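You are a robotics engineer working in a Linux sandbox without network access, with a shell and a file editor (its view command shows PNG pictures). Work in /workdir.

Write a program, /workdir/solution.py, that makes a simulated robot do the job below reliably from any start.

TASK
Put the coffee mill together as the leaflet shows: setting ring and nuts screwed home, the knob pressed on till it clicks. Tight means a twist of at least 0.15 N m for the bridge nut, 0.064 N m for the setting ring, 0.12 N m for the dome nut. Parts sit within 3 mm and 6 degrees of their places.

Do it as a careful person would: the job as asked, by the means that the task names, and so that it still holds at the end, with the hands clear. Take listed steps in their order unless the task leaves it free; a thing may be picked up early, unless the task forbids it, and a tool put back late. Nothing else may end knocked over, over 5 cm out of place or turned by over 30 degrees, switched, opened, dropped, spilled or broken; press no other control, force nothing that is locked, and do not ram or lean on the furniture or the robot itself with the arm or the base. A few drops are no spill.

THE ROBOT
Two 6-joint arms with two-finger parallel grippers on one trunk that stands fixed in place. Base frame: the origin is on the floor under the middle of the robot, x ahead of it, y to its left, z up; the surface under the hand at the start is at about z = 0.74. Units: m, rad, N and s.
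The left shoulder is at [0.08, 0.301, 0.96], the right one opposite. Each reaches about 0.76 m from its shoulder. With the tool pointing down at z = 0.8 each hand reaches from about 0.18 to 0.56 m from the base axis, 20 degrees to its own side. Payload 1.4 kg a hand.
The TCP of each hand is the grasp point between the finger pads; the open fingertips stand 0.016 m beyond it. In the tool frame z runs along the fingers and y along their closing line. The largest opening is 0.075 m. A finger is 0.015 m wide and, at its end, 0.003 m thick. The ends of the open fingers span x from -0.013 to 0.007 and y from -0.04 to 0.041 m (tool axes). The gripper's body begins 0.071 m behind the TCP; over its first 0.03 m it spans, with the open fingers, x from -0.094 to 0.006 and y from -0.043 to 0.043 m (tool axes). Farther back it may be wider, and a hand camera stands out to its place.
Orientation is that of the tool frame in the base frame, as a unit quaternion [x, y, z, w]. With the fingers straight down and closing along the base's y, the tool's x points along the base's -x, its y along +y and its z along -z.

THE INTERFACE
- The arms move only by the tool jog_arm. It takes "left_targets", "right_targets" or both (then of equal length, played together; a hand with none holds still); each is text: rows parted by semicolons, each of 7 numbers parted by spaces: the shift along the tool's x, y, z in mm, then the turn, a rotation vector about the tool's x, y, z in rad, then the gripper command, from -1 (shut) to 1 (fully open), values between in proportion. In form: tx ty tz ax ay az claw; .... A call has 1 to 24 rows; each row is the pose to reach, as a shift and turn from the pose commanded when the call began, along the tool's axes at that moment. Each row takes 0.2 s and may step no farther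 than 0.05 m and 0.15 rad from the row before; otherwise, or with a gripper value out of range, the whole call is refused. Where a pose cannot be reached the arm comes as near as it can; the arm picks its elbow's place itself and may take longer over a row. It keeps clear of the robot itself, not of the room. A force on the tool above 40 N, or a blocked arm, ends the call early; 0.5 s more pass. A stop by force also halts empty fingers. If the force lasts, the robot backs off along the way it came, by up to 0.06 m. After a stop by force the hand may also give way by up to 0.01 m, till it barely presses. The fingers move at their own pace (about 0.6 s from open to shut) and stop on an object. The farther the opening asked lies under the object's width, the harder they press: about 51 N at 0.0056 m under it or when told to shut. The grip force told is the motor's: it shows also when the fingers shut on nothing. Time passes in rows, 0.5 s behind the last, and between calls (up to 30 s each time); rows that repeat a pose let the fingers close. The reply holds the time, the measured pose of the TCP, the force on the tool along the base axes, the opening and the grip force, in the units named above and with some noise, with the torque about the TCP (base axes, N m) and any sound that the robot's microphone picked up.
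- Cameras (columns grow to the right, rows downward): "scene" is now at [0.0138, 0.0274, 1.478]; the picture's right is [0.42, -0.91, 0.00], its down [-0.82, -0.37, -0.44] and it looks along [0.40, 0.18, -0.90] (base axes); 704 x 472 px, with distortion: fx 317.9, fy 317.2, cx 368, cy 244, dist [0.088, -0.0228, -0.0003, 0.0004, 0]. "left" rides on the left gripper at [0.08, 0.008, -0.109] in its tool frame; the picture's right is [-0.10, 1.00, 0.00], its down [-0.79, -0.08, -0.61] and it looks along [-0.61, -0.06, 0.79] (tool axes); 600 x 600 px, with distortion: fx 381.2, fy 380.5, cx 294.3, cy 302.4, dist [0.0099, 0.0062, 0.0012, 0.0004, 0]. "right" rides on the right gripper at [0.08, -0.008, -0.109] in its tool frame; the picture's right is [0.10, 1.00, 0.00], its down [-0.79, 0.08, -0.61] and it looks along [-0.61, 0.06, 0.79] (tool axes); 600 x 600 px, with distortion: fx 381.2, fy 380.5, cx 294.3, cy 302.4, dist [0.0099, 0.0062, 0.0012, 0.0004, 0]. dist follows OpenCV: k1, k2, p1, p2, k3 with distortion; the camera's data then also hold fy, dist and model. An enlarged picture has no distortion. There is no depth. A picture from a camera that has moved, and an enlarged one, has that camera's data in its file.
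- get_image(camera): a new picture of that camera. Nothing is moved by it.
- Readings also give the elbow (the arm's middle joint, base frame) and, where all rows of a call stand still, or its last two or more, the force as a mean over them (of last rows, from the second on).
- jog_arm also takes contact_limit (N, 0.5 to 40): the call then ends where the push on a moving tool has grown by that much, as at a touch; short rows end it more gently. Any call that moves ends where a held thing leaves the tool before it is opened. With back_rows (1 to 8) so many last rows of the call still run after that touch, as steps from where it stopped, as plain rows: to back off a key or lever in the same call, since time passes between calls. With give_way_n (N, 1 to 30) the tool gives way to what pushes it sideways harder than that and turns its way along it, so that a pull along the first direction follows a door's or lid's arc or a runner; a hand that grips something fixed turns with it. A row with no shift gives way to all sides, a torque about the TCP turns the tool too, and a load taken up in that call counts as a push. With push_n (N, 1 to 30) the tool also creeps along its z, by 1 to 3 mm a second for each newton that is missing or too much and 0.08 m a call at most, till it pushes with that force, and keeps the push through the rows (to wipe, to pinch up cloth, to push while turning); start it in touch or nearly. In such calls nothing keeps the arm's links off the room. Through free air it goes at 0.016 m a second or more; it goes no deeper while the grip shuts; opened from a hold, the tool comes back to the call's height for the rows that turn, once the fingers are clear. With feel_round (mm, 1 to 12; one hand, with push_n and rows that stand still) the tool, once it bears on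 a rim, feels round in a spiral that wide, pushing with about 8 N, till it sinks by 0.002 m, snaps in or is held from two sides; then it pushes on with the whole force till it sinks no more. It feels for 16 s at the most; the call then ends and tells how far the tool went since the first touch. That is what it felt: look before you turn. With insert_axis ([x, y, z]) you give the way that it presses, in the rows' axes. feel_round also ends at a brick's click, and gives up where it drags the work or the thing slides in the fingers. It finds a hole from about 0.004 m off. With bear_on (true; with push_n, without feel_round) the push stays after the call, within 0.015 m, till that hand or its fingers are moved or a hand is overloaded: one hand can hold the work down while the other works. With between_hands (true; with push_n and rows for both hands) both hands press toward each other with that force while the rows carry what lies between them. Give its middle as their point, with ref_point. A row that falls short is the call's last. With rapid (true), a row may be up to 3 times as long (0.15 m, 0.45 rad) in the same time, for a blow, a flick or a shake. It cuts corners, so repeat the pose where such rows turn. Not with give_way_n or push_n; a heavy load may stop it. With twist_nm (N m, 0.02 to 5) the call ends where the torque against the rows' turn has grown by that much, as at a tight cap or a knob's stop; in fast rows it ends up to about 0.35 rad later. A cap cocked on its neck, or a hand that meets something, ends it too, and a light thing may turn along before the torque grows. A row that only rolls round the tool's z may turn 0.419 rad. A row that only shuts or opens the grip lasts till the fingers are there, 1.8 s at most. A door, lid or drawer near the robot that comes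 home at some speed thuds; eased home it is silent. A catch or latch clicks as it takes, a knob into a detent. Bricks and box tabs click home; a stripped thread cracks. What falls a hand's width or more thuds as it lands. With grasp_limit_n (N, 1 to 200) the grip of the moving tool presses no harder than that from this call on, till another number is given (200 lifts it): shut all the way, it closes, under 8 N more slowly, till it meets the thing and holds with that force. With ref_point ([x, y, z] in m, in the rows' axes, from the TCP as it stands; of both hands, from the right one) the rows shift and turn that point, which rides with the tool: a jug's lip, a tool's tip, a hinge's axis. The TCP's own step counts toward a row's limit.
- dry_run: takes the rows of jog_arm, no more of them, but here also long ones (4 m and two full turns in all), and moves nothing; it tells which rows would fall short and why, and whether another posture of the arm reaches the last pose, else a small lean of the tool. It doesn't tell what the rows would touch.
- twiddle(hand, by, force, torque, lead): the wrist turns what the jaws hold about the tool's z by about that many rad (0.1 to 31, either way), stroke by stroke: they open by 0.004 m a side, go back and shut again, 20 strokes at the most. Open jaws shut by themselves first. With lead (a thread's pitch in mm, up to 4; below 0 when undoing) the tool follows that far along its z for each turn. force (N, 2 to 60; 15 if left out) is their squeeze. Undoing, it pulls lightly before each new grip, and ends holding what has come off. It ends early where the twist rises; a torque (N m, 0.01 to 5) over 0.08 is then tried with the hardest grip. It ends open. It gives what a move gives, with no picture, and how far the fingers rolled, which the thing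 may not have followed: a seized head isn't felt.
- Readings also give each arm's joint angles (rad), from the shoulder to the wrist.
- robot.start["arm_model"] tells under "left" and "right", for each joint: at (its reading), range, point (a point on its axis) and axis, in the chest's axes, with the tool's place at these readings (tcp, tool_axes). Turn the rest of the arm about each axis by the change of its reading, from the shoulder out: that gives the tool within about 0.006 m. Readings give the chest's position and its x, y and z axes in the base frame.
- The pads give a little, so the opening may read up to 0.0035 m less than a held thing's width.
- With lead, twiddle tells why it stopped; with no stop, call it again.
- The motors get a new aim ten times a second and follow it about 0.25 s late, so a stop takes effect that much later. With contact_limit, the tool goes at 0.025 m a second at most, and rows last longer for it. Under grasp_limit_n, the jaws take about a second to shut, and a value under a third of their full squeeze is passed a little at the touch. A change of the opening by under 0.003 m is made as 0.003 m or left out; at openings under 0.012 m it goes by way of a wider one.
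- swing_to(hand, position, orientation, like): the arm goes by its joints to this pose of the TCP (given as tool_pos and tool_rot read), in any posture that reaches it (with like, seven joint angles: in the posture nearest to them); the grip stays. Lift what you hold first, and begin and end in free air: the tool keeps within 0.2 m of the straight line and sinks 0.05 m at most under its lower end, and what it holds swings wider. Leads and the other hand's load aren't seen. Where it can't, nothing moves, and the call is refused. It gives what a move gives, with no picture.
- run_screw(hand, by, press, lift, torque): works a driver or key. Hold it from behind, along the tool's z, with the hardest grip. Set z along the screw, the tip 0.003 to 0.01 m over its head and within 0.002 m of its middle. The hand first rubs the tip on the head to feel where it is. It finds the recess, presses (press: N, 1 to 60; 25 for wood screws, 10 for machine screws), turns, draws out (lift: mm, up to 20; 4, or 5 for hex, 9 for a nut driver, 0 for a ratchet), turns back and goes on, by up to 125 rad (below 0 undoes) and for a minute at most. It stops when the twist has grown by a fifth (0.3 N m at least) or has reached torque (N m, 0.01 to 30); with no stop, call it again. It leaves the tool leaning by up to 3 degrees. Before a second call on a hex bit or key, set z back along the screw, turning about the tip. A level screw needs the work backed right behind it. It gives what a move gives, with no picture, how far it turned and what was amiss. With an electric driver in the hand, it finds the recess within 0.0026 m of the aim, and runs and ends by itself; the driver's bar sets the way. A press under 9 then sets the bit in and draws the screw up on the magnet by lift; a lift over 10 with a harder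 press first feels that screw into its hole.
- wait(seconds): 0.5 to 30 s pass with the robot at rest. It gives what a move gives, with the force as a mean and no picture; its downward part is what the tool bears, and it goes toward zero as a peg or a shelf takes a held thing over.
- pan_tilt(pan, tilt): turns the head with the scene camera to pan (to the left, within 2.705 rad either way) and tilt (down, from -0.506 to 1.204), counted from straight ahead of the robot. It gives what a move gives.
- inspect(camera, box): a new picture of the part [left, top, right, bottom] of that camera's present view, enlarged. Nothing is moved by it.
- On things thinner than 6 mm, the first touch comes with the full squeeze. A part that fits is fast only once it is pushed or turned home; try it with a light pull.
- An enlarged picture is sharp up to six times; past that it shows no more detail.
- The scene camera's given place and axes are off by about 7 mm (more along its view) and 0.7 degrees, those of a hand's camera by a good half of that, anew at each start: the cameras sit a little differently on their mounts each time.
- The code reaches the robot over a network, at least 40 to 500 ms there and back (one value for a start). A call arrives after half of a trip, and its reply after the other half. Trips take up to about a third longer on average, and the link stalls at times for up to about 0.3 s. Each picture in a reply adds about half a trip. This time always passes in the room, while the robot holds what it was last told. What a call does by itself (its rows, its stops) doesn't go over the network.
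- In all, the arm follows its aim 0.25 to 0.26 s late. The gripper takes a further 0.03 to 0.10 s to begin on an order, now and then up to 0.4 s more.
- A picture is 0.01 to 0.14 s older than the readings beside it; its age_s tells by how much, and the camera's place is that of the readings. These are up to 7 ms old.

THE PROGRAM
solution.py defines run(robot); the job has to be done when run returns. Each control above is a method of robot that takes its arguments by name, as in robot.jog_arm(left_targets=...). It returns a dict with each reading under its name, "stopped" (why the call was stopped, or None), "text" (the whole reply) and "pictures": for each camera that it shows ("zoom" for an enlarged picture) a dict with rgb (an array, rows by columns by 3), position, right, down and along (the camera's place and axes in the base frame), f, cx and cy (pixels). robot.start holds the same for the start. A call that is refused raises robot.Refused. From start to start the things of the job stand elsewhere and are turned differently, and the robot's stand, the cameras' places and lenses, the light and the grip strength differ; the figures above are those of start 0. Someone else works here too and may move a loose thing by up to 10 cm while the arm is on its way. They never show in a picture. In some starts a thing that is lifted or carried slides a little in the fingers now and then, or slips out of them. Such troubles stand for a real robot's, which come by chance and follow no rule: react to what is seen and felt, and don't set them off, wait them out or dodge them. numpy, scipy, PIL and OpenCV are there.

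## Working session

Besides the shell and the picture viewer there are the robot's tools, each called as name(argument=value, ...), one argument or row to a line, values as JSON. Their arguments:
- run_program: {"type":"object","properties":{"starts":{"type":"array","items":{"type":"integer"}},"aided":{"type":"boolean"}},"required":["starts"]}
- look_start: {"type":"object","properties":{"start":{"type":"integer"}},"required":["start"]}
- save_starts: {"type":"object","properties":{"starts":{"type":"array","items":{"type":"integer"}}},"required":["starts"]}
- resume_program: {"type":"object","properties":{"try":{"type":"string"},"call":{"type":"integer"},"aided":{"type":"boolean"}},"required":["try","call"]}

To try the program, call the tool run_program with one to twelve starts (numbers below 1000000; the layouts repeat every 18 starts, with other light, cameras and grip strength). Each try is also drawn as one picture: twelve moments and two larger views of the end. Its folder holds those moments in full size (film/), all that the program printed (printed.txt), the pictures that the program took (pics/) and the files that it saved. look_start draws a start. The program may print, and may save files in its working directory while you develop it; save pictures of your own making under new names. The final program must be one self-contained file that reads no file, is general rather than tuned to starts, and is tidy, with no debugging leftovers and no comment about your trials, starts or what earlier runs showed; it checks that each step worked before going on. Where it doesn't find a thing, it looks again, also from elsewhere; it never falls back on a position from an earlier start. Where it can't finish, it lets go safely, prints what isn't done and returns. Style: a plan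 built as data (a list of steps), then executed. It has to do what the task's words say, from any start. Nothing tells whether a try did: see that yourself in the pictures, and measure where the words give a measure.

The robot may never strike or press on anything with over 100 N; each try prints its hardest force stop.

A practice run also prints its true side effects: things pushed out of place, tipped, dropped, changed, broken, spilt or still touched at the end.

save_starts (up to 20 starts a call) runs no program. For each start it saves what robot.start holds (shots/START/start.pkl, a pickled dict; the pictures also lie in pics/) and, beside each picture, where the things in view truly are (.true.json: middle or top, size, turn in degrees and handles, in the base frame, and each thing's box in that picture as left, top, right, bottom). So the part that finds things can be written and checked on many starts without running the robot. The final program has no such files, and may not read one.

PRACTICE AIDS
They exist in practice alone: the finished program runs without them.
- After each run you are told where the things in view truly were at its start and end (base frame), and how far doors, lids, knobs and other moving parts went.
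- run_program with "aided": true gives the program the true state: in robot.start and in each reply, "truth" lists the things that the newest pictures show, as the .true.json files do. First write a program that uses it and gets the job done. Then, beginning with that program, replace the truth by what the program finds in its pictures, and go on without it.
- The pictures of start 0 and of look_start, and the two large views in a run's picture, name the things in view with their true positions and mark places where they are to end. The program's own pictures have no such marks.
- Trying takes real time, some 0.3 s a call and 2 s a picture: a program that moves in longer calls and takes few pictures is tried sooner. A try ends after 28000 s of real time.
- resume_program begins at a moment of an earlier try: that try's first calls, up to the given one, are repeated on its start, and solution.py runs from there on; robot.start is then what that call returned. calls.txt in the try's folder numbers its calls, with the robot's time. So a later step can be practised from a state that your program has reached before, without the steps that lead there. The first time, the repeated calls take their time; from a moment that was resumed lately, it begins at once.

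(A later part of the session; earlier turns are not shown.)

```bash
cd /workdir && cat src/75_holds.py src/77_route.py src/40_shapes.py
```

```text
# ---------------------------------------------------------------- ways to hold a thing

DOWN = pose(np.diag([-1.0, 1.0, -1.0]))


class Grip:
    """A way to pinch a body. The fingers close along the y axis of place and reach depth (mm) beyond it."""

    def __init__(self, body, place, width, depth, pitch, cost):
        self.place, self.width = place, width * MM
        self.tool = place @ turn(y=pitch) @ DOWN @ shift(z=depth * MM - TIP)
        self.opening = min(self.width + 0.014, WIDEST)
        points = apply(inv(self.tool), body.cloud)
        self.back = min(TIP - points[:, 2].min() + 0.022, 0.065)
        self.room = min(finger_distance(points, self.opening).min(), *(box_distance(points, *box).min() / 3 for box in HOUSINGS))
        self.cost = cost + 2 * short_of(self.room, 0.005)


def short_of(value, enough):
    return np.maximum(1 - value / enough, 0) ** 2


def grips_for(body):
    """Grips at each of a body's places, from above and pitched by up to the most. The first depth is the best."""
    grips = [Grip(body, pose(rot(way), np.array(at) * MM), width, depth, pitch, cost + 0.25 * rank)
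             for places, width, depths, most, cost in PINCHES[body.kind] for at, way in places
             for rank, depth in enumerate(depths) for pitch in np.radians(np.arange(-180, 180, 10)) if abs(pitch) <= most]
    return [grip for grip in grips if grip.room > 0.001]


def on_axis(*heights):
    return [((0, 0, height), (0, 0, 0)) for height in heights]


def both_ways(*places):
    return [(at, rotvec(rot(way) @ rot((0, 0, half)))) for at, way in places for half in (0, np.pi)]


# Where each thing is pinched: places (point and turn), width and depths in mm, the most pitch, and a cost.
PINCHES = {
    'case': [(both_ways(*(((0, y, 68), (0, 0, 0)) for y in (-40, 40))), 43.8, (4,), 0.8, 0)],
    'drawer': [(both_ways(((0, -37.6, 37), (0, 0, 0))), 7.2, (10,), 0.9, 0)],
    'ring burr': [(on_axis(14.5), 43.8, (3.5,), 4, 0), (on_axis(12), 43.8, (5,), 4, 0.6)],
    'spindle': [(on_axis(76), 7.8, (14, 4), 4, 0)],
    'funnel': [(both_ways(((0, 37.2, 30), (-0.535, 0, 0))), 3.0, (9,), 0.9, 0)],
    'bridge': [(both_ways(((0, 0, 4), (0, 0, 0))), 31.7, (6, 3), 0.9, 0)],
    'bush': [(on_axis(11), 21.8, (3.5,), 4, 0)],
    'bridge nut': [(on_axis(6.5), 19.2, (4.8, 3), 4, 0)],
    'thrust washer': [(on_axis(1), 28.0, (3.5, 0.8), 0.9, 0)],
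    'setting ring': [(on_axis(5), 35.0, (3.5,), 4, 0)],
    'lock washer': [(on_axis(1), 23.8, (3.0, 0.8), 0.9, 0)],
    'crank': [(both_ways(((0, 0, 5.5), (0, 0, 0))), 23.6, (4.0,), 0.9, 0)],
    'dome nut': [(on_axis(7.5), 17.2, (5, 3), 4, 0)],
    'knob': [(on_axis(22), 27.2, (7, 4), 4, 0)],
}


def levelled(T):
    """The pose turned about its own z until its y is level."""
    return T @ turn(z=np.arctan2(T[2, 1], T[2, 0])) if abs(T[2, 2]) < 0.9995 else T


class Station:
    """Where a body is taken up or let go: any of the poses will do. It comes or leaves along way (m).

    The tool may lean from the vertical by so much. Care weighs against a stretched arm, which moves jerkily."""

    def __init__(self, poses, way=UP * 0.03, lean=np.pi, cost=0.0, care=2.0):
        self.poses, self.way, self.lean, self.cost, self.care = np.array(poses), way, lean, cost, care


class Holds:
    """What it costs an arm to hold a body at a station, by pose and grip. Obstacles are heeded only when needed."""

    def __init__(self, world, arm, station, grips, obstacles):
        self.world, self.arm, self.station, self.grips, self.obstacles = world, arm, station, grips, obstacles
        self.tools = station.poses[:, None] @ np.array([grip.tool for grip in grips])
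        joints = np.array([inverse(arm.hand, shift(*way) @ self.tools) for way in (0 * UP, station.way)])
        room, elbow = leeway(joints).min(0), joints[..., 2].min(0)
        lean = np.arccos(np.clip(-self.tools[..., 2, 2], -1, 1))
        lowest = (self.tools[..., 2, :3] @ np.vstack(hand_corners(0.0)).T).min(-1) + self.tools[..., 2, 3]
        costs = [grip.cost + station.cost for grip in grips] + 0.8 * lean ** 2 + 2 * short_of(room, 0.25)
        costs += station.care * short_of(elbow - LIMITS[2, 0], 1.0)
        self.costs = np.where((room > 0.01) & (lean <= station.lean) & (lowest > TABLE), costs, np.inf)
        self.checked = np.zeros(self.costs.shape, bool)

    def check(self, at):
        """Add to one hold what its lack of room costs. The others grow a little less promising."""
        world, arm, T, grip = self.world, self.arm, self.tools[at], self.grips[at[1]]
        self.checked[at] = True
        self.costs[~self.checked] += 0.01
        least = np.array([world.headroom(T, grip.opening)[0], 1, 1, 1])
        for stop in (T, T @ shift(z=-0.3 * grip.back), T @ shift(z=-grip.back), shift(*self.station.way) @ T):
            gaps = world.clearance(arm.hand, stop, grip.opening, self.obstacles, floor=False)
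            least[1:] = np.minimum(least[1:], (*gaps, leeway(arm.solve(stop))))
            if (least < (0.0002, 0.0003, 0.006, 0.015)).any():
                self.costs[at] = np.inf
                return
        self.costs[at] += short_of(least, np.array([0.0015, 0.006, 0.03, 0.15])) @ (1, 1.5, 3, 2)

    def best(self):
        """The index of the cheapest hold, or None."""
        while np.isfinite(self.costs.min()):
            at = np.unravel_index(self.costs.argmin(), self.costs.shape)
            if self.checked[at]:
                return at
            self.check(at)
        return None
# ---------------------------------------------------------------- how a thing gets from here to there

CHANGE_OF_GRIP = 2.5


def free_spots(world, body, count=24):
    """Level places on the table or the boards with room around them, and how much room (m)."""
    boards = np.vstack([apply(world[name].T, world[name].shape.corners)[:, :2] for name in BOARDS])
    hull = cv2.convexHull(boards.astype(np.float32))
    grid = [(x, y) for x in np.arange(0.21, 0.56, 0.015) for y in np.arange(-0.3, 0.5, 0.015)]
    spots = np.array([(*spot, TABLE) for spot in grid if cv2.pointPolygonTest(hull, spot, True) > 0.025])
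    ring = level(circle(body.shape.radius + 0.008, 12), 0)
    floors = world.floor(spots[:, None] + ring)
    spots[:, 2] = floors[:, 0]
    spots = spots[np.ptp(floors, axis=1) == 0]
    things = np.vstack([apply(other.T, other.cloud) for other in world.known(body)])
    room = cKDTree(things[:, :2]).query(spots[:, :2])[0] - body.shape.radius
    reach = np.max([np.linalg.norm((spots - foot(hand))[:, :2], axis=1) for hand in SIDES], 0)
    chosen = []
    for k in np.argsort(np.maximum(reach, 0.42) - 2 * np.minimum(room, 0.05)):
        if room[k] > 0.012 and len(chosen) < count and all(norm(spots[k] - spots[j]) > 0.04 for j in chosen):
            chosen.append(k)
    return spots[chosen], room[chosen]


def stages(world, body):
    """Stations at which a body can be put down to be taken up again in another way."""
    shape, found = body.shape, []
    for spot, room in zip(*free_spots(world, body)):
        cost = 2 * short_of(room, 0.05)
        if not shape.turned:
            found += [Station([T], cost=cost) for T in spun(shift(*spot), 8)]
            continue
        if body.kind != 'spindle':
            found.append(Station(spun(shift(*spot), 24), cost=cost + (3 if 'washer' in body.kind else 0)))
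        if body.kind in LYING and (body.kind == 'spindle' or body.T[2, 2] < -0.5):
            found += [Station(spun(T @ lying(body.kind), 2), cost=cost + 0.5) for T in spun(shift(*spot), 8)]
    return found


def route(world, body, goal, hands=tuple(SIDES)):
    """The first leg of the cheapest way to the goal: the arm, its grip, the tool's pose, and where to put the body."""
    grips, arms = grips_for(body), [world.arms[hand] for hand in hands]
    obstacles = world.obstacles(arms[0], body, arms=False)

    def holds(station):
        return [Holds(world, arm, station, grips, obstacles) for arm in arms]

    def cheapest(stops):
        while True:
            table = np.array([[each.costs.min(0) for each in stop] for stop in stops])
            cost, path = shortest(table)
            unchecked = []
            for stop, (arm, grip) in path:
                each = stops[stop][arm]
                unchecked += [(each, at) for at in [(each.costs[:, grip].argmin(), grip)] if not each.checked[at]]
            if np.isinf(cost) or not unchecked:
                return cost, path
            for each, at in unchecked:
                if not each.checked[at]:
                    each.check(at)

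    stops = [holds(Station(spun(levelled(body.T), 24) if body.shape.turned else [body.T])), holds(goal)]
    cost, path = cheapest(stops)
    if cost > CHANGE_OF_GRIP + 1 and body.kind != 'case':
        stops += [holds(stage) for stage in stages(world, body)]
        cost, path = cheapest(stops)
    if np.isinf(cost):
        raise Trouble(f'no way to bring the {body.name} to its place')
    (_, (arm, grip)), (stop, _) = path[:2]
    first = stops[0][arm]
    return arms[arm], grips[grip], first.tools[first.costs[:, grip].argmin(), grip], stops[stop][arm].station


def shortest(table):
    """The cheapest chain of holds from stop 0 to stop 1, given their costs by stop, arm and grip."""
    flat = table.reshape(len(table), -1)
    held, trails = flat[0], [[(0, k)] for k in range(flat.shape[1])]
    best = np.inf, []
    for _ in range(3 if len(flat) > 2 else 1):
        k = (held + flat[1]).argmin()
        best = min(best, (held[k] + flat[1, k], trails[k] + [(1, k)]), key=lambda item: item[0])
        if len(flat) > 2:
            put = held + flat[2:]
            by = put.argmin(1)
            taken = put.min(1)[:, None] + CHANGE_OF_GRIP + flat[2:]
            held = taken.min(0)
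            trails = [trails[by[m]] + [(m + 2, by[m]), (m + 2, k)] for k, m in enumerate(taken.argmin(0))]
    return best[0], [(stop, divmod(k, table.shape[2])) for stop, k in best[1]]
# ---------------------------------------------------------------- what the things look like (mm)

def case_shape():
    plate, hole, seat = rounded(123.7, 123.7, 6.0, 7), circle(17.5), circle(22.4)
    top = [level(hole, 57.8), level(plate, 57.8), level(plate, 71.8), level(seat, 71.9), level(seat, 61.9),
           level(hole, 61.9), level(hole, 57.8)]
    pillars = [('brass', lathe([(5.7, 71.8), (5.7, 108.1), (0, 108.1)], 20, (x, 0))) for x in (-51, 51)]
    studs = [('steel', lathe([(2.7, 108.1), (2.7, 127.3), (1.9, 128.4), (0, 128.4)], 16, (x, 0))) for x in (-51, 51)]
    wood = [slab(rounded(126.6, 126.6, 1.0), 2.6, 9.8), block(-54.6, -45.4, -54.6, 54.6, 9.8, 57.8),
            block(45.4, 54.6, -54.6, 54.6, 9.8, 57.8), block(-45.4, 45.4, 45.4, 54.5, 9.8, 57.8), np.array(top)]
    bar = ('black', block(-45, 45, -8.8, 8.8, 53, 57.7))
    return Shape([('walnut', piece) for piece in wood] + pillars + studs + [bar], [level(circle(4.7), 57.8)])


def drawer_shape():
    outer, inner = rounded(87.6, 94.5) + (0, 13.3), rounded(78.0, 89.7) + (0, 10.9)
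    box = capped(level(outer, 0.2), level(outer, 37.5), level(inner, 37.5), level(inner, 5.0))
    knob = lathe([(4.0, 0), (4.0, 10.4), (8.9, 10.4), (8.9, 19.9), (0, 19.9)], 20) @ rot((np.pi / 2, 0, 0)).T
    return Shape([('walnut', block(-49.6, 49.6, -41.2, -34.0, 0.3, 43.5)), ('brass', knob + (0, -41.2, 24.0)),
                  ('oak', box)])


def bridge_shape():
    a = np.linspace(-np.pi / 2, np.pi / 2, 9)
    b = np.linspace(0.75, np.pi - 0.75, 8)
    half = np.vstack([np.c_[np.cos(a), np.sin(a)] * 10.8 + (51, 0), np.c_[np.cos(b), np.sin(b)] * 15.85])
    holes = [circle(7.6), circle(3.8, 16, (-51, 0)), circle(3.8, 16, (51, 0))]
    return Shape([('black', slab(np.vstack([half, -half]), 0.5, 7.7))], [level(hole, 7.7) for hole in holes])


def crank_shape():
    return Shape([('black', lathe([(0, 0.2), (11.8, 0.2), (11.8, 9.5), (0, 9.5)])),
                  ('black', block(10, 76, -5.7, 5.7, 5.2, 8.4)),
                  ('black', lathe([(0, 5.2), (8.9, 5.2), (8.9, 9.0), (0, 9.0)], 24, (82, 0))),
                  ('steel', lathe([(2.7, 9.0), (2.7, 26.6), (0, 26.6)], 16, (82, 0)))],
                 [level(rounded(6.1, 6.1), 9.5)])


def board_shape(*fixtures):
    return Shape([('pine', piece) for piece in (slab(rounded(279.3, 299.7), 0.2, 9.6), *fixtures)])


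def peg(x, y, *profile):
    return lathe([*profile, (0, profile[-1][1])], 16, (x, y))


def turned(paint, profile):
    return Shape([(paint, profile)], turned=True)


SHAPES = {
    'case': case_shape(),
    'drawer': drawer_shape(),
    'ring burr': turned('steel', lathe([(15.0, 0), (21.8, 0), (21.8, 17.4), (21.3, 17.9), (18.7, 17.9), (15.0, 0)], 36)),
    'spindle': turned('steel', lathe([(0, 0), (4.0, 0), (4.0, 5.0), (13.5, 5.0), (13.5, 10.0), (6.7, 27.0), (3.9, 27.0),
                                      (3.9, 82.2), (3.1, 83.0), (3.1, 94.1), (2.4, 94.1), (2.4, 103.2), (0, 103.2)], 20)),
    'funnel': turned('brass', lathe([(22.6, 0.3), (26.0, 0.3), (26.0, 8.5), (41.8, 35.8), (39.7, 35.8), (22.6, 8.7),
                                     (22.6, 0.3)], 44)),
    'bridge': bridge_shape(),
    'bush': turned('copper', lathe([(4.4, 0.2), (6.9, 0.2), (6.9, 6.2), (10.9, 6.2), (10.9, 14.0), (10.3, 14.8),
                                    (4.4, 14.8), (4.4, 0.2)])),
    'bridge nut': turned('brass', tube(3.5, 9.6, 10.9, 0.6)),
    'thrust washer': turned('red', tube(4.6, 14.0, 1.9)),
    'setting ring': turned('brass', tube(4.3, 17.5, 8.9, 0.7)),
    'lock washer': turned('steel', tube(4.6, 11.9, 1.8)),
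    'crank': crank_shape(),
    'dome nut': turned('steel', lathe([(0, 0), (8.6, 0), (8.6, 12.2), (4.0, 15.8), (0, 15.8)])),
    'knob': turned('walnut', lathe([(0, 0.2), (8.4, 0.2), (9.0, 6.6), (13.5, 21.0), (13.8, 23.6), (11.5, 31.2),
                                    (5.8, 33.9), (0, 34.8)])),
    'left board': board_shape(lathe([(9, 9.6), (9, 20), (4.5, 20), (4.5, 9.6)], 16, (92, 8)),
                              block(28, 36, -84, -48, 9.6, 19), block(88, 96, -84, -48, 9.6, 19)),
    'right board': board_shape(peg(-13.5, 92.5, (8, 9.6), (8, 19), (3.8, 19), (3.8, 23)),
                               peg(-92, 4.5, (8, 9.6), (8, 19), (3.8, 19), (3.8, 23)), peg(-92, 90, (3.5, 9.6), (3.5, 23)),
                               block(-18, -10, -10, 18, 9.6, 19), block(47, 55, -10, 18, 9.6, 24)),
    'leaflet': Shape([('paper', capped(*(np.array([(x, -96.5, 0), (x, 96.5, 0), (x, 50, 265)], float)
                                         for x in (-210, 210))))]),
}
NAMES = [name for kind in SHAPES for name in ((kind + ' 1', kind + ' 2') if kind == 'bridge nut' else (kind,))]
# What the heavier things weigh in the hand (kg), and where (mm). The case is never lifted.
MASSES = {'case': (0.0, (0, 0, 0)), 'drawer': (0.08, (0, 0, 15)), 'ring burr': (0.08, (0, 0, 8)), 'spindle': (0.08, (0, 0, 27)),
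          'funnel': (0.08, (0, 0, 20)), 'bridge': (0.1, (0, 0, 4)), 'setting ring': (0.06, (0, 0, 4)),
          'crank': (0.05, (27, 0, 7))}
```

```bash
cd /workdir && cat src/85_mill.py src/87_screw.py
```

```text
# ---------------------------------------------------------------- the steps of the job

@dataclasses.dataclass
class Step:
    """One thing to do with one part. Heights are in mm over the case's foot, x in mm along the bridge.

    The part goes down along its guide, past the mouths (where it first meets something narrow) to its seat, and is
    let go drop above that. A threaded part stops at first by thread short of its seat, and takes torque (N m).
    What is held by the other hand meanwhile keeps the spindle from turning along."""
    action: str
    name: str
    seat: float = 0.0
    mouths: tuple = ()
    guide: str = 'case'
    x: float = 0.0
    drop: float = 0.0
    thread: float = 0.0
    pitch: float = 0.0
    torque: float = 0.0
    held: str = ''


HUB, SQUARE = 9.5 * MM, 6.0 * MM
ALL_ROUND = np.arange(24) * np.pi / 12


class Mill:
    """Puts parts onto the mill."""

    def __init__(self, hands):
        self.hands, self.rig, self.eyes, self.world = hands, hands.rig, hands.eyes, hands.world
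        self.case = self.world['case']

    def place(self, step, height):
        """The pose on a step's axis at this height."""
        case = self.case.T
        if step.guide == 'case':
            return case @ shift(step.x * MM, 0, height * MM)
        guide = self.world[step.guide].T
        guide = guide @ shift(step.x * MM)
        return guide @ shift(z=(case[2, 3] + height * MM - guide[2, 3]) / guide[2, 2])

    def offset(self, step):
        """How far a part is from its seat: sideways and upward (mm), and its tilt (degrees)."""
        T = inv(self.place(step, step.seat)) @ self.world[step.name].T
        return norm(T[:2, 3]) / MM, T[2, 3] / MM, np.degrees(angle(T[:3, 2], UP))

    def on_axis(self, step, play):
        """A part is on its step's axis, wherever it was thought to be. Along it, it may have moved by about play (m)."""
        body = self.world[step.name]
        body.unsettle((0.5 * MM, 0.5 * MM, play), (0.02, 0.02, 0), np.zeros(3))
        frame = body.frame().seen_from(self.world[step.guide].frame() @ shift(step.x * MM))
        self.world.belief.observe(frame.J[[0, 1, 3, 4]], np.r_[-frame.T[:2, 3], rotvec(swing(frame.T[:3, 2], UP))[:2]],
                                  [0.35 * MM] * 2 + [min(0.015, 0.5 * MM / body.shape.high[2])] * 2)
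        if step.guide == 'spindle':
            self.on_axis(Step('', 'spindle'), 0.1 * MM)

    def station(self, step, spins):
        """Where a part is let go, turned in any of these ways against the case."""
        end = step.seat + step.thread + step.drop
        place = pose(self.case.T[:3, :3], self.place(step, end)[:3, 3])
        return Station([place @ turn(z=spin) for spin in spins], UP * (step.mouths[0] + 14 - end) * MM, 1.0, care=8)

    def bring(self, step, spins):
        """Fetch a part and hold it over its place. Returns the arm, and the part's goal as a function of height."""
        body, hands, station = self.world[step.name], self.hands, self.station(step, spins)
        arm = hands.fetch(body, station)
        chosen = hands.hold_at(arm, station)
        spin = inv(self.case.T) @ chosen
        hands.carry(arm, shift(*station.way) @ chosen)

        def goal(height):
            place = self.place(step, height)
            return stood(body.T, place, True) if body.shape.turned else pose((self.case.T @ spin)[:3, :3], place[:3, 3])
        return arm, goal

    def line_up(self, arm, goal):
        """Bring the held part to a goal that is worked out anew from each look."""
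        body = arm.load
        self.rig.glide(arm, goal() @ inv(body.local), pace=0.3)
        for _ in range(4):
            self.hands.watch(arm)
            if norm(gap(body.T, goal())[:2]) < 0.6 * MM:
                break
            self.rig.settle(arm, goal(), body.local)

    def enter(self, arm, goal, mouth, lowest, keyed=False):
        """Pass a mouth. Where the part meets the rim instead, it is lifted and tried a little to one side."""
        body, depth = arm.load, min(6, mouth - lowest)
        for x, y in ((0, 0), (0, 0), (0.9, 0), (-0.9, 0), (0, 0.9), (0, -0.9)):
            aside = shift(x * MM, y * MM)
            self.line_up(arm, lambda: aside @ goal(mouth + 2.5))
            for twist in (0.0, 0.2, -0.2) if keyed else (0.0,):
                self.rig.glide(arm, aside @ goal(mouth - depth) @ turn(z=twist) @ inv(body.local), pace=0.1)
                if gap(body.T, goal(mouth))[2] > 0.35 * depth * MM:
                    return
            body.unsettle(0.4 * MM, 0.03, arm.grip.place[:3, 3])
        raise Trouble(f'the {body.name} does not go on')

    def lower(self, step, spins=None):
        """Lower a part onto its seat, or onto the start of its thread."""
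        body = self.world[step.name]
        arm, goal = self.bring(step, spins or (ALL_ROUND if body.shape.turned else (0, np.pi)))
        lowest = step.seat + step.thread + step.drop - 2
        for mouth in step.mouths:
            self.enter(arm, goal, mouth, lowest - 1, keyed=body.kind == 'crank' and mouth == step.mouths[-1])
        self.rig.glide(arm, goal(lowest) @ inv(body.local), pace=0.15)
        self.hands.watch(arm)
        self.release(arm, step)

    def release(self, arm, step):
        body, rest = arm.load, step.seat + step.thread
        fall = max(self.offset(step)[1] - step.thread, 0) * MM
        parent = self.world['crank' if step.guide == 'crank' else 'case']
        if step.guide == 'spindle':
            self.world['spindle'].unsettle((0.3 * MM, 0.3 * MM, 0.1 * MM), 0.005)
        if step.guide == 'crank':
            parent.unsettle(0, (0, 0, 0.04), np.zeros(3))
        self.hands.let_go(arm, parent, min(fall, 0.006))
        self.on_axis(step, 1.5 * MM)
        if body not in self.eyes.look(arm, body):
            raise Lost(body, 'is not seen on its seat')
        aside, above, tilt = self.offset(step)
        if aside > 2.6 or above > step.thread + 2 or tilt > 5 + step.thread:
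            raise Trouble(f'the {body.name} does not sit right')
        if not step.thread and parent is self.case:
            body.level_at(rest * MM, 0.3 * MM)

    def screw(self, step):
        body, arm = self.world[step.name], self.world.arms['left']
        with Screwing(self, step) as screwing:
            screwing.run()
        self.case.unsettle((1.5 * MM, 1.5 * MM, 0), (0, 0, 0.02))
        if step.held == 'crank':
            self.world['crank'].unsettle(0, 0.05, np.zeros(3))
            self.world['crank'].level_at(step.seat * MM - HUB, 0.5 * MM)
        self.on_axis(step, 1.5 * MM)
        self.eyes.look(arm)
        self.eyes.look(arm, body)
        if self.offset(step)[1] > 3:
            raise Trouble(f'the {body.name} is tight before it is home')
        body.level_at(step.seat * MM, 0.3 * MM)

    def toward_helper(self):
        """The diagonal of the case that points most nearly to the right arm. A push on the crank there cannot tip it."""
        way = apply(inv(self.case.T), foot('right'))
        return np.pi / 4 + np.pi / 2 * np.floor(np.arctan2(way[1], way[0]) / (np.pi / 2))

    def key(self, step):
        """Turn the spindle's square to suit the crank, and lower the crank onto it."""
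        spin, spindle = self.toward_helper(), self.world['spindle']
        with Turning(self, Step('', 'setting ring', guide='spindle'), spindle, SQUARE, lambda: step.seat + 3) as turning:
            turning.square(yaw_of(self.case.T) + spin)
        self.lower(step, [spin])

    def press(self, step):
        """Press a part on, harder and harder, until it clicks."""
        rig, body = self.rig, self.world[step.name]
        arm, goal = self.bring(step, ALL_ROUND)
        self.enter(arm, goal, step.mouths[0], step.seat)
        rig.heard = ''
        rig.grip(arm, 0.0, 200)
        rig.glide(arm, goal(step.seat) @ inv(body.local), pace=0.15)
        for force in (8, 13, 18, 23, 28, 33):
            if not rig.clicked():
                rig.press(arm, -force * UP)
        rig.relax(arm)
        self.hands.watch(arm)
        self.release(arm, step)
        if not rig.clicked():
            raise Trouble(f'the {body.name} has not clicked')

    def point(self, step):
        """Turn the crank by the dome nut until it lies along the bridge, as the leaflet shows it."""
        crank, nut = self.world['crank'], self.world['dome nut']
        for _ in range(4):
            if abs(wrap(yaw_of(crank.local))) < 0.022:
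                return
            with Turning(self, step, nut, 2 * nut.shape.high[0], lambda: step.seat) as turning:
                turning.swivel(yaw_of(self.case.T))
            crank.unsettle(0, (0, 0, 0.04), np.zeros(3))
            self.eyes.look(self.world.arms['left'])
        raise Trouble('the crank does not stay along the bridge')
# ---------------------------------------------------------------- turning things on their axis

class Turning:
    """The left hand stands upright over a step's axis, its fingertips at a height, and turns what it pinches there."""

    def __init__(self, mill, step, body, width, tips):
        self.mill, self.rig, self.eyes, self.world, self.step = mill, mill.rig, mill.eyes, mill.world, step
        self.arm, self.helper = self.world.arms['left'], self.world.arms['right']
        self.body, self.width, self.opening, self.tips = body, width, width + 0.010, tips
        self.engaged = []
        T = self.tool(0)
        self.rolls = np.arange(-24, 25) * 0.1 - inverse(self.arm.hand, T)[5]
        self.tools = np.array([T @ turn(z=roll) for roll in self.rolls])
        self.reached = np.array([leeway(self.arm.solve(tool)) > 0.08 for tool in self.tools])
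        things = self.world.obstacles(self.arm, mill.case, arms=False)
        self.reached = self.clear_of(things[things[:, 2] > T[2, 3] - TIP + 0.003])
        self.first, self.last = self.widest(self.reached)

    def tool(self, roll):
        """The tool's pose at this roll, which counts clockwise."""
        place = self.mill.place(self.step, self.tips()) @ shift(z=TIP)
        return pose(swing(UP, place[:3, 2]) @ DOWN[:3, :3], place[:3, 3]) @ turn(z=roll)

    def clear_of(self, obstacles):
        """Which rolls are reached with the hand clear of these obstacles."""
        def clear(tool):
            fingers, rest = self.world.clearance(self.arm.hand, tool, self.opening, obstacles, floor=False)
            return fingers > 0.0025 and rest > 0.012
        return np.array([reached and clear(tool) for tool, reached in zip(self.tools, self.reached)])

    def widest(self, free):
        """The ends of the longest stroke within the free rolls."""
        runs = [list(run) for good, run in itertools.groupby(range(len(free)), free.__getitem__) if good]
        best = max(runs, key=len, default=[0])
        return self.rolls[best[0]], self.rolls[best[-1]]

    def rolled(self):
        middle = (self.first + self.last) / 2
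        return middle + yaw_of(inv(self.tool(middle)) @ self.arm.T)

    def roll(self, to, pitch=0.0, pace=1.7):
        now = self.rolled()
        rolls = np.linspace(now, to, int(abs(to - now)) + 2)[1:]
        return self.rig.glide(self.arm, *(self.tool(roll) @ shift(z=pitch * abs(roll - now) / (2 * np.pi)) for roll in rolls),
                              pace=pace, rapid=pace > 1)

    def come_down(self, roll):
        if abs(self.last - self.first) < 0.5:
            raise Trouble(f'the {self.body.name} is out of reach')
        self.rig.travel(self.arm, self.arm.solve(shift(z=0.035) @ self.tool(roll)), self.opening)
        if self.world[self.step.name] not in self.eyes.look(self.arm):
            raise Lost(self.world[self.step.name], 'is not on the mill')
        self.engaged.append((self.arm, self.opening))
        self.rig.glide(self.arm, self.tool(roll), pace=0.3)

    def look(self):
        body = self.world[self.step.name]
        self.mill.on_axis(self.step, 0.8 * MM)
        self.mill.case.unsettle((0.5 * MM, 0.5 * MM, 0), (0, 0, 0.008))
        self.eyes.take_in(self.eyes.picture(self.arm.hand, apply(body.T, body.shape.corners), 300))

    def regrip(self, roll, squeeze):
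        rig, arm = self.rig, self.arm
        if not arm.asked:
            rig.grip(arm, self.opening, relaxed=True)
            self.roll(roll)
        self.look()
        rig.settle(arm, self.tool(roll), tolerances=(1.5 * MM, 1.5 * MM, 1.3 * MM, 0.03, 0.03, 0.06))
        rig.grip(arm, 0.0, squeeze)
        if abs(arm.opening - self.width) > 0.0045:
            raise Lost(self.body, 'is not between the fingers')

    def end_at(self, roll):
        self.roll(roll, pace=0.6)
        self.rig.settle(self.arm, self.tool(roll), tolerances=(2.5 * MM, 2.5 * MM, 2.5 * MM, 0.05, 0.05, 0.012))

    def __enter__(self):
        return self

    def __exit__(self, *_):
        for arm, opening in reversed(self.engaged):
            self.rig.grip(arm, opening, relaxed=True)
            self.rig.glide(arm, *(shift(z=0.011) @ arm.T @ shift(z=-back) for back in (0.012, 0.035)), pace=0.4)

    def square(self, yaw):
        """Turn the spindle until its square is in line with yaw. Fingers that shut on its corners try again askew."""
        middle = (self.first + self.last) / 2
        roll = middle + wrap(yaw_of(self.tool(middle)) - yaw, np.pi / 2)
        self.rig.park(self.helper)
        self.come_down(roll)
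        for askew in (0.0, 0.7, 0.35):
            self.regrip(roll + askew * np.sign(middle - roll), 200)
            if self.arm.opening < self.width - 0.0006:
                return self.end_at(roll)
        raise Trouble('the flats of the spindle are not found')

    def swivel(self, yaw):
        """Turn the spindle until the crank points along yaw."""
        crank, middle, most = self.world['crank'], (self.first + self.last) / 2, self.last - self.first - 0.4

        def miss():
            return np.clip(wrap(yaw_of(crank.T) - yaw), -most, most)

        self.rig.park(self.helper)
        self.come_down(middle - miss() / 2)
        self.regrip(middle - miss() / 2, 25)
        for doubt in (0.15, 0.03, 0.02):
            crank.unsettle(0, (0, 0, doubt), np.zeros(3))
            self.eyes.look(self.arm)
            if abs(miss()) < 0.012:
                break
            before = self.rolled()
            self.end_at(np.clip(before + miss(), self.first, self.last))
            crank.respin(before - self.rolled())


# Where the other hand holds a part against the turning, how wide it is there, and how far the fingers reach past it (mm).
STEADY = {'setting ring': ((0, 0, 1.5), 35.0, 4.5), 'crank': ((82, 0, 21), 11.0, 10)}


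class Screwing(Turning):
    """Runs a threaded part down in strokes, with a grip that slips at the seat, and then tightens it.

    The setting ring is held still instead, and the spindle is turned backward into it."""

    def __init__(self, mill, step):
        body = mill.world[step.name]
        self.backward = step.held == step.name
        self.sense = -1 if self.backward else 1

        def tips():
            above = np.clip(mill.offset(step)[1], 0, step.thread + 1)
            return step.seat + (max(above + 11.5, 14) if self.backward else max(above + 1, 3.4))

        super().__init__(mill, step, body, SQUARE if self.backward else 2 * body.shape.high[0], tips)
        self.squeeze = 200 if self.backward else 0.3 / self.width

    def widest(self, free):
        return super().widest(free)[::self.sense]

    def side_hold(self):
        """The other hand's grip, and its pose against the point it holds, that leave the longest stroke free."""
        helper, body = self.helper, self.world[self.step.held]
        point, width, depth = STEADY[body.kind]
        place = pose(None, apply(body.T, np.array(point) * MM))
        grips = [Grip(body, pose(), width, depth, pitch, 0) for pitch in np.radians((-89, -83, -77, -68, -55, 50, 58, 66))]
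        for grip in grips:
            grip.cost, grip.back = 0.0, 0.04
        station = Station(spun(place, 36), -UP * (self.step.thread + 2) * MM * self.backward)
        holds = Holds(self.world, helper, station, grips, self.world.obstacles(helper, arms=False))
        if body.kind == 'crank':
            holds.costs[np.abs(holds.tools[..., :3, 1] @ body.T[:3, 1]) < 0.62] = np.inf
        strokes, fingers = {}, fingers_shape(width * MM).cloud()
        while (at := holds.best()) not in strokes:
            if at is None:
                raise Trouble(f'the {body.name} cannot be held from the side')
            hand = np.vstack([apply(holds.tools[at], fingers), helper.skin(helper.solve(holds.tools[at]), width * MM)])
            strokes[at] = self.widest(self.clear_of(hand))
            holds.costs[at] += 6 / (np.ptp(strokes[at]) + 0.3) - 1.3 if np.ptp(strokes[at]) > 0.55 else np.inf
        self.first, self.last = strokes[at]
        return grips[at[1]], inv(place) @ holds.tools[at]

    def steady(self):
        """Hold a part from the side with the other hand."""
        helper, body = self.helper, self.world[self.step.held]
        point = STEADY[body.kind][0]
        grip, spin = self.side_hold()

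        def tool(back=0.0):
            return pose(None, apply(body.T, np.array(point) * MM)) @ spin @ shift(z=-back)

        self.rig.park(self.arm)
        self.rig.travel(helper, helper.solve(tool(grip.back)), grip.opening)
        self.engaged.append((helper, grip.opening))
        for back in (grip.back, 0.02, 0.0):
            self.rig.glide(helper, tool(back), pace=0.4)
            self.eyes.look(helper)
            self.rig.settle(helper, tool(back), tolerances=(2 * MM, 2 * MM, 1.5 * MM, 0.04, 0.04, 0.04))
        self.rig.grip(helper, 0.0, 14)
        if helper.opening < grip.width - 0.008:
            raise Lost(body, 'is not between the fingers')
        if body.kind == 'crank':
            self.rig.grip(helper, helper.opening + 0.007, relaxed=True)
            body.unsettle(0, (0, 0, 0.03), np.zeros(3))

    def twist(self):
        """The torque that the tool puts on the part (N m), less the wrist's own friction."""
        return self.sense * self.rig.reply[self.arm.hand + '_ft_torque'][2] - STICKING[5] * STIFFNESS[5]

    def tighten(self):
        """Turn on in small steps with the hardest grip, bearing down. Tells whether the torque was reached."""
        rig, arm, twists = self.rig, self.arm, [0.0]
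        self.regrip(self.first, 200)
        T, down = forward(arm.hand, arm.q), jacobian(arm.hand, arm.q)[2] * (0 if self.step.held else -4) / STIFFNESS
        for roll in np.arange(0.02, min(abs(self.last - self.first), 0.9), 0.035 if self.step.torque > 0.2 else 0.025):
            rig.command(arm, [inverse(arm.hand, T @ turn(z=self.sense * roll)) + down] * 2)
            twists.append(self.twist())
            if np.mean(twists[-2:]) > self.step.torque:
                return True
            if roll > 0.25 and max(twists) < 0.06:
                break
        return False

    def run(self):
        rig, arm, helper, step = self.rig, self.arm, self.helper, self.step
        if step.held:
            self.steady()
        else:
            rig.park(helper)
        self.come_down(self.first)
        stroke, holding = abs(self.last - self.first), forward(helper.hand, helper.q)
        for turns in np.arange(0, 2 * step.thread / step.pitch + 2, stroke / (2 * np.pi)):
            if self.backward:
                sunk = shift(z=-min(turns * step.pitch, step.thread - 1) * MM) @ holding
                rig.press(helper, -1.5 * UP, inverse(helper.hand, sunk), rows=1)
            self.regrip(self.first, self.squeeze)
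            whole = self.roll(self.last, 0.0 if self.backward else step.pitch * MM)
            if whole and self.twist() + self.sense * arm.lead[5] * STIFFNESS[5] < 0.21:
                self.body.sink(np.clip(self.mill.offset(step)[1], 0, step.pitch * stroke / (2 * np.pi)) * MM)
                continue
            if self.tighten():
                return
            if self.backward:
                rig.grip(helper, 0.0, min(rig.reply[helper.hand + '_grasp_force'] + 6, 26))
        raise Trouble(f'the {step.name} does not get tight')
```

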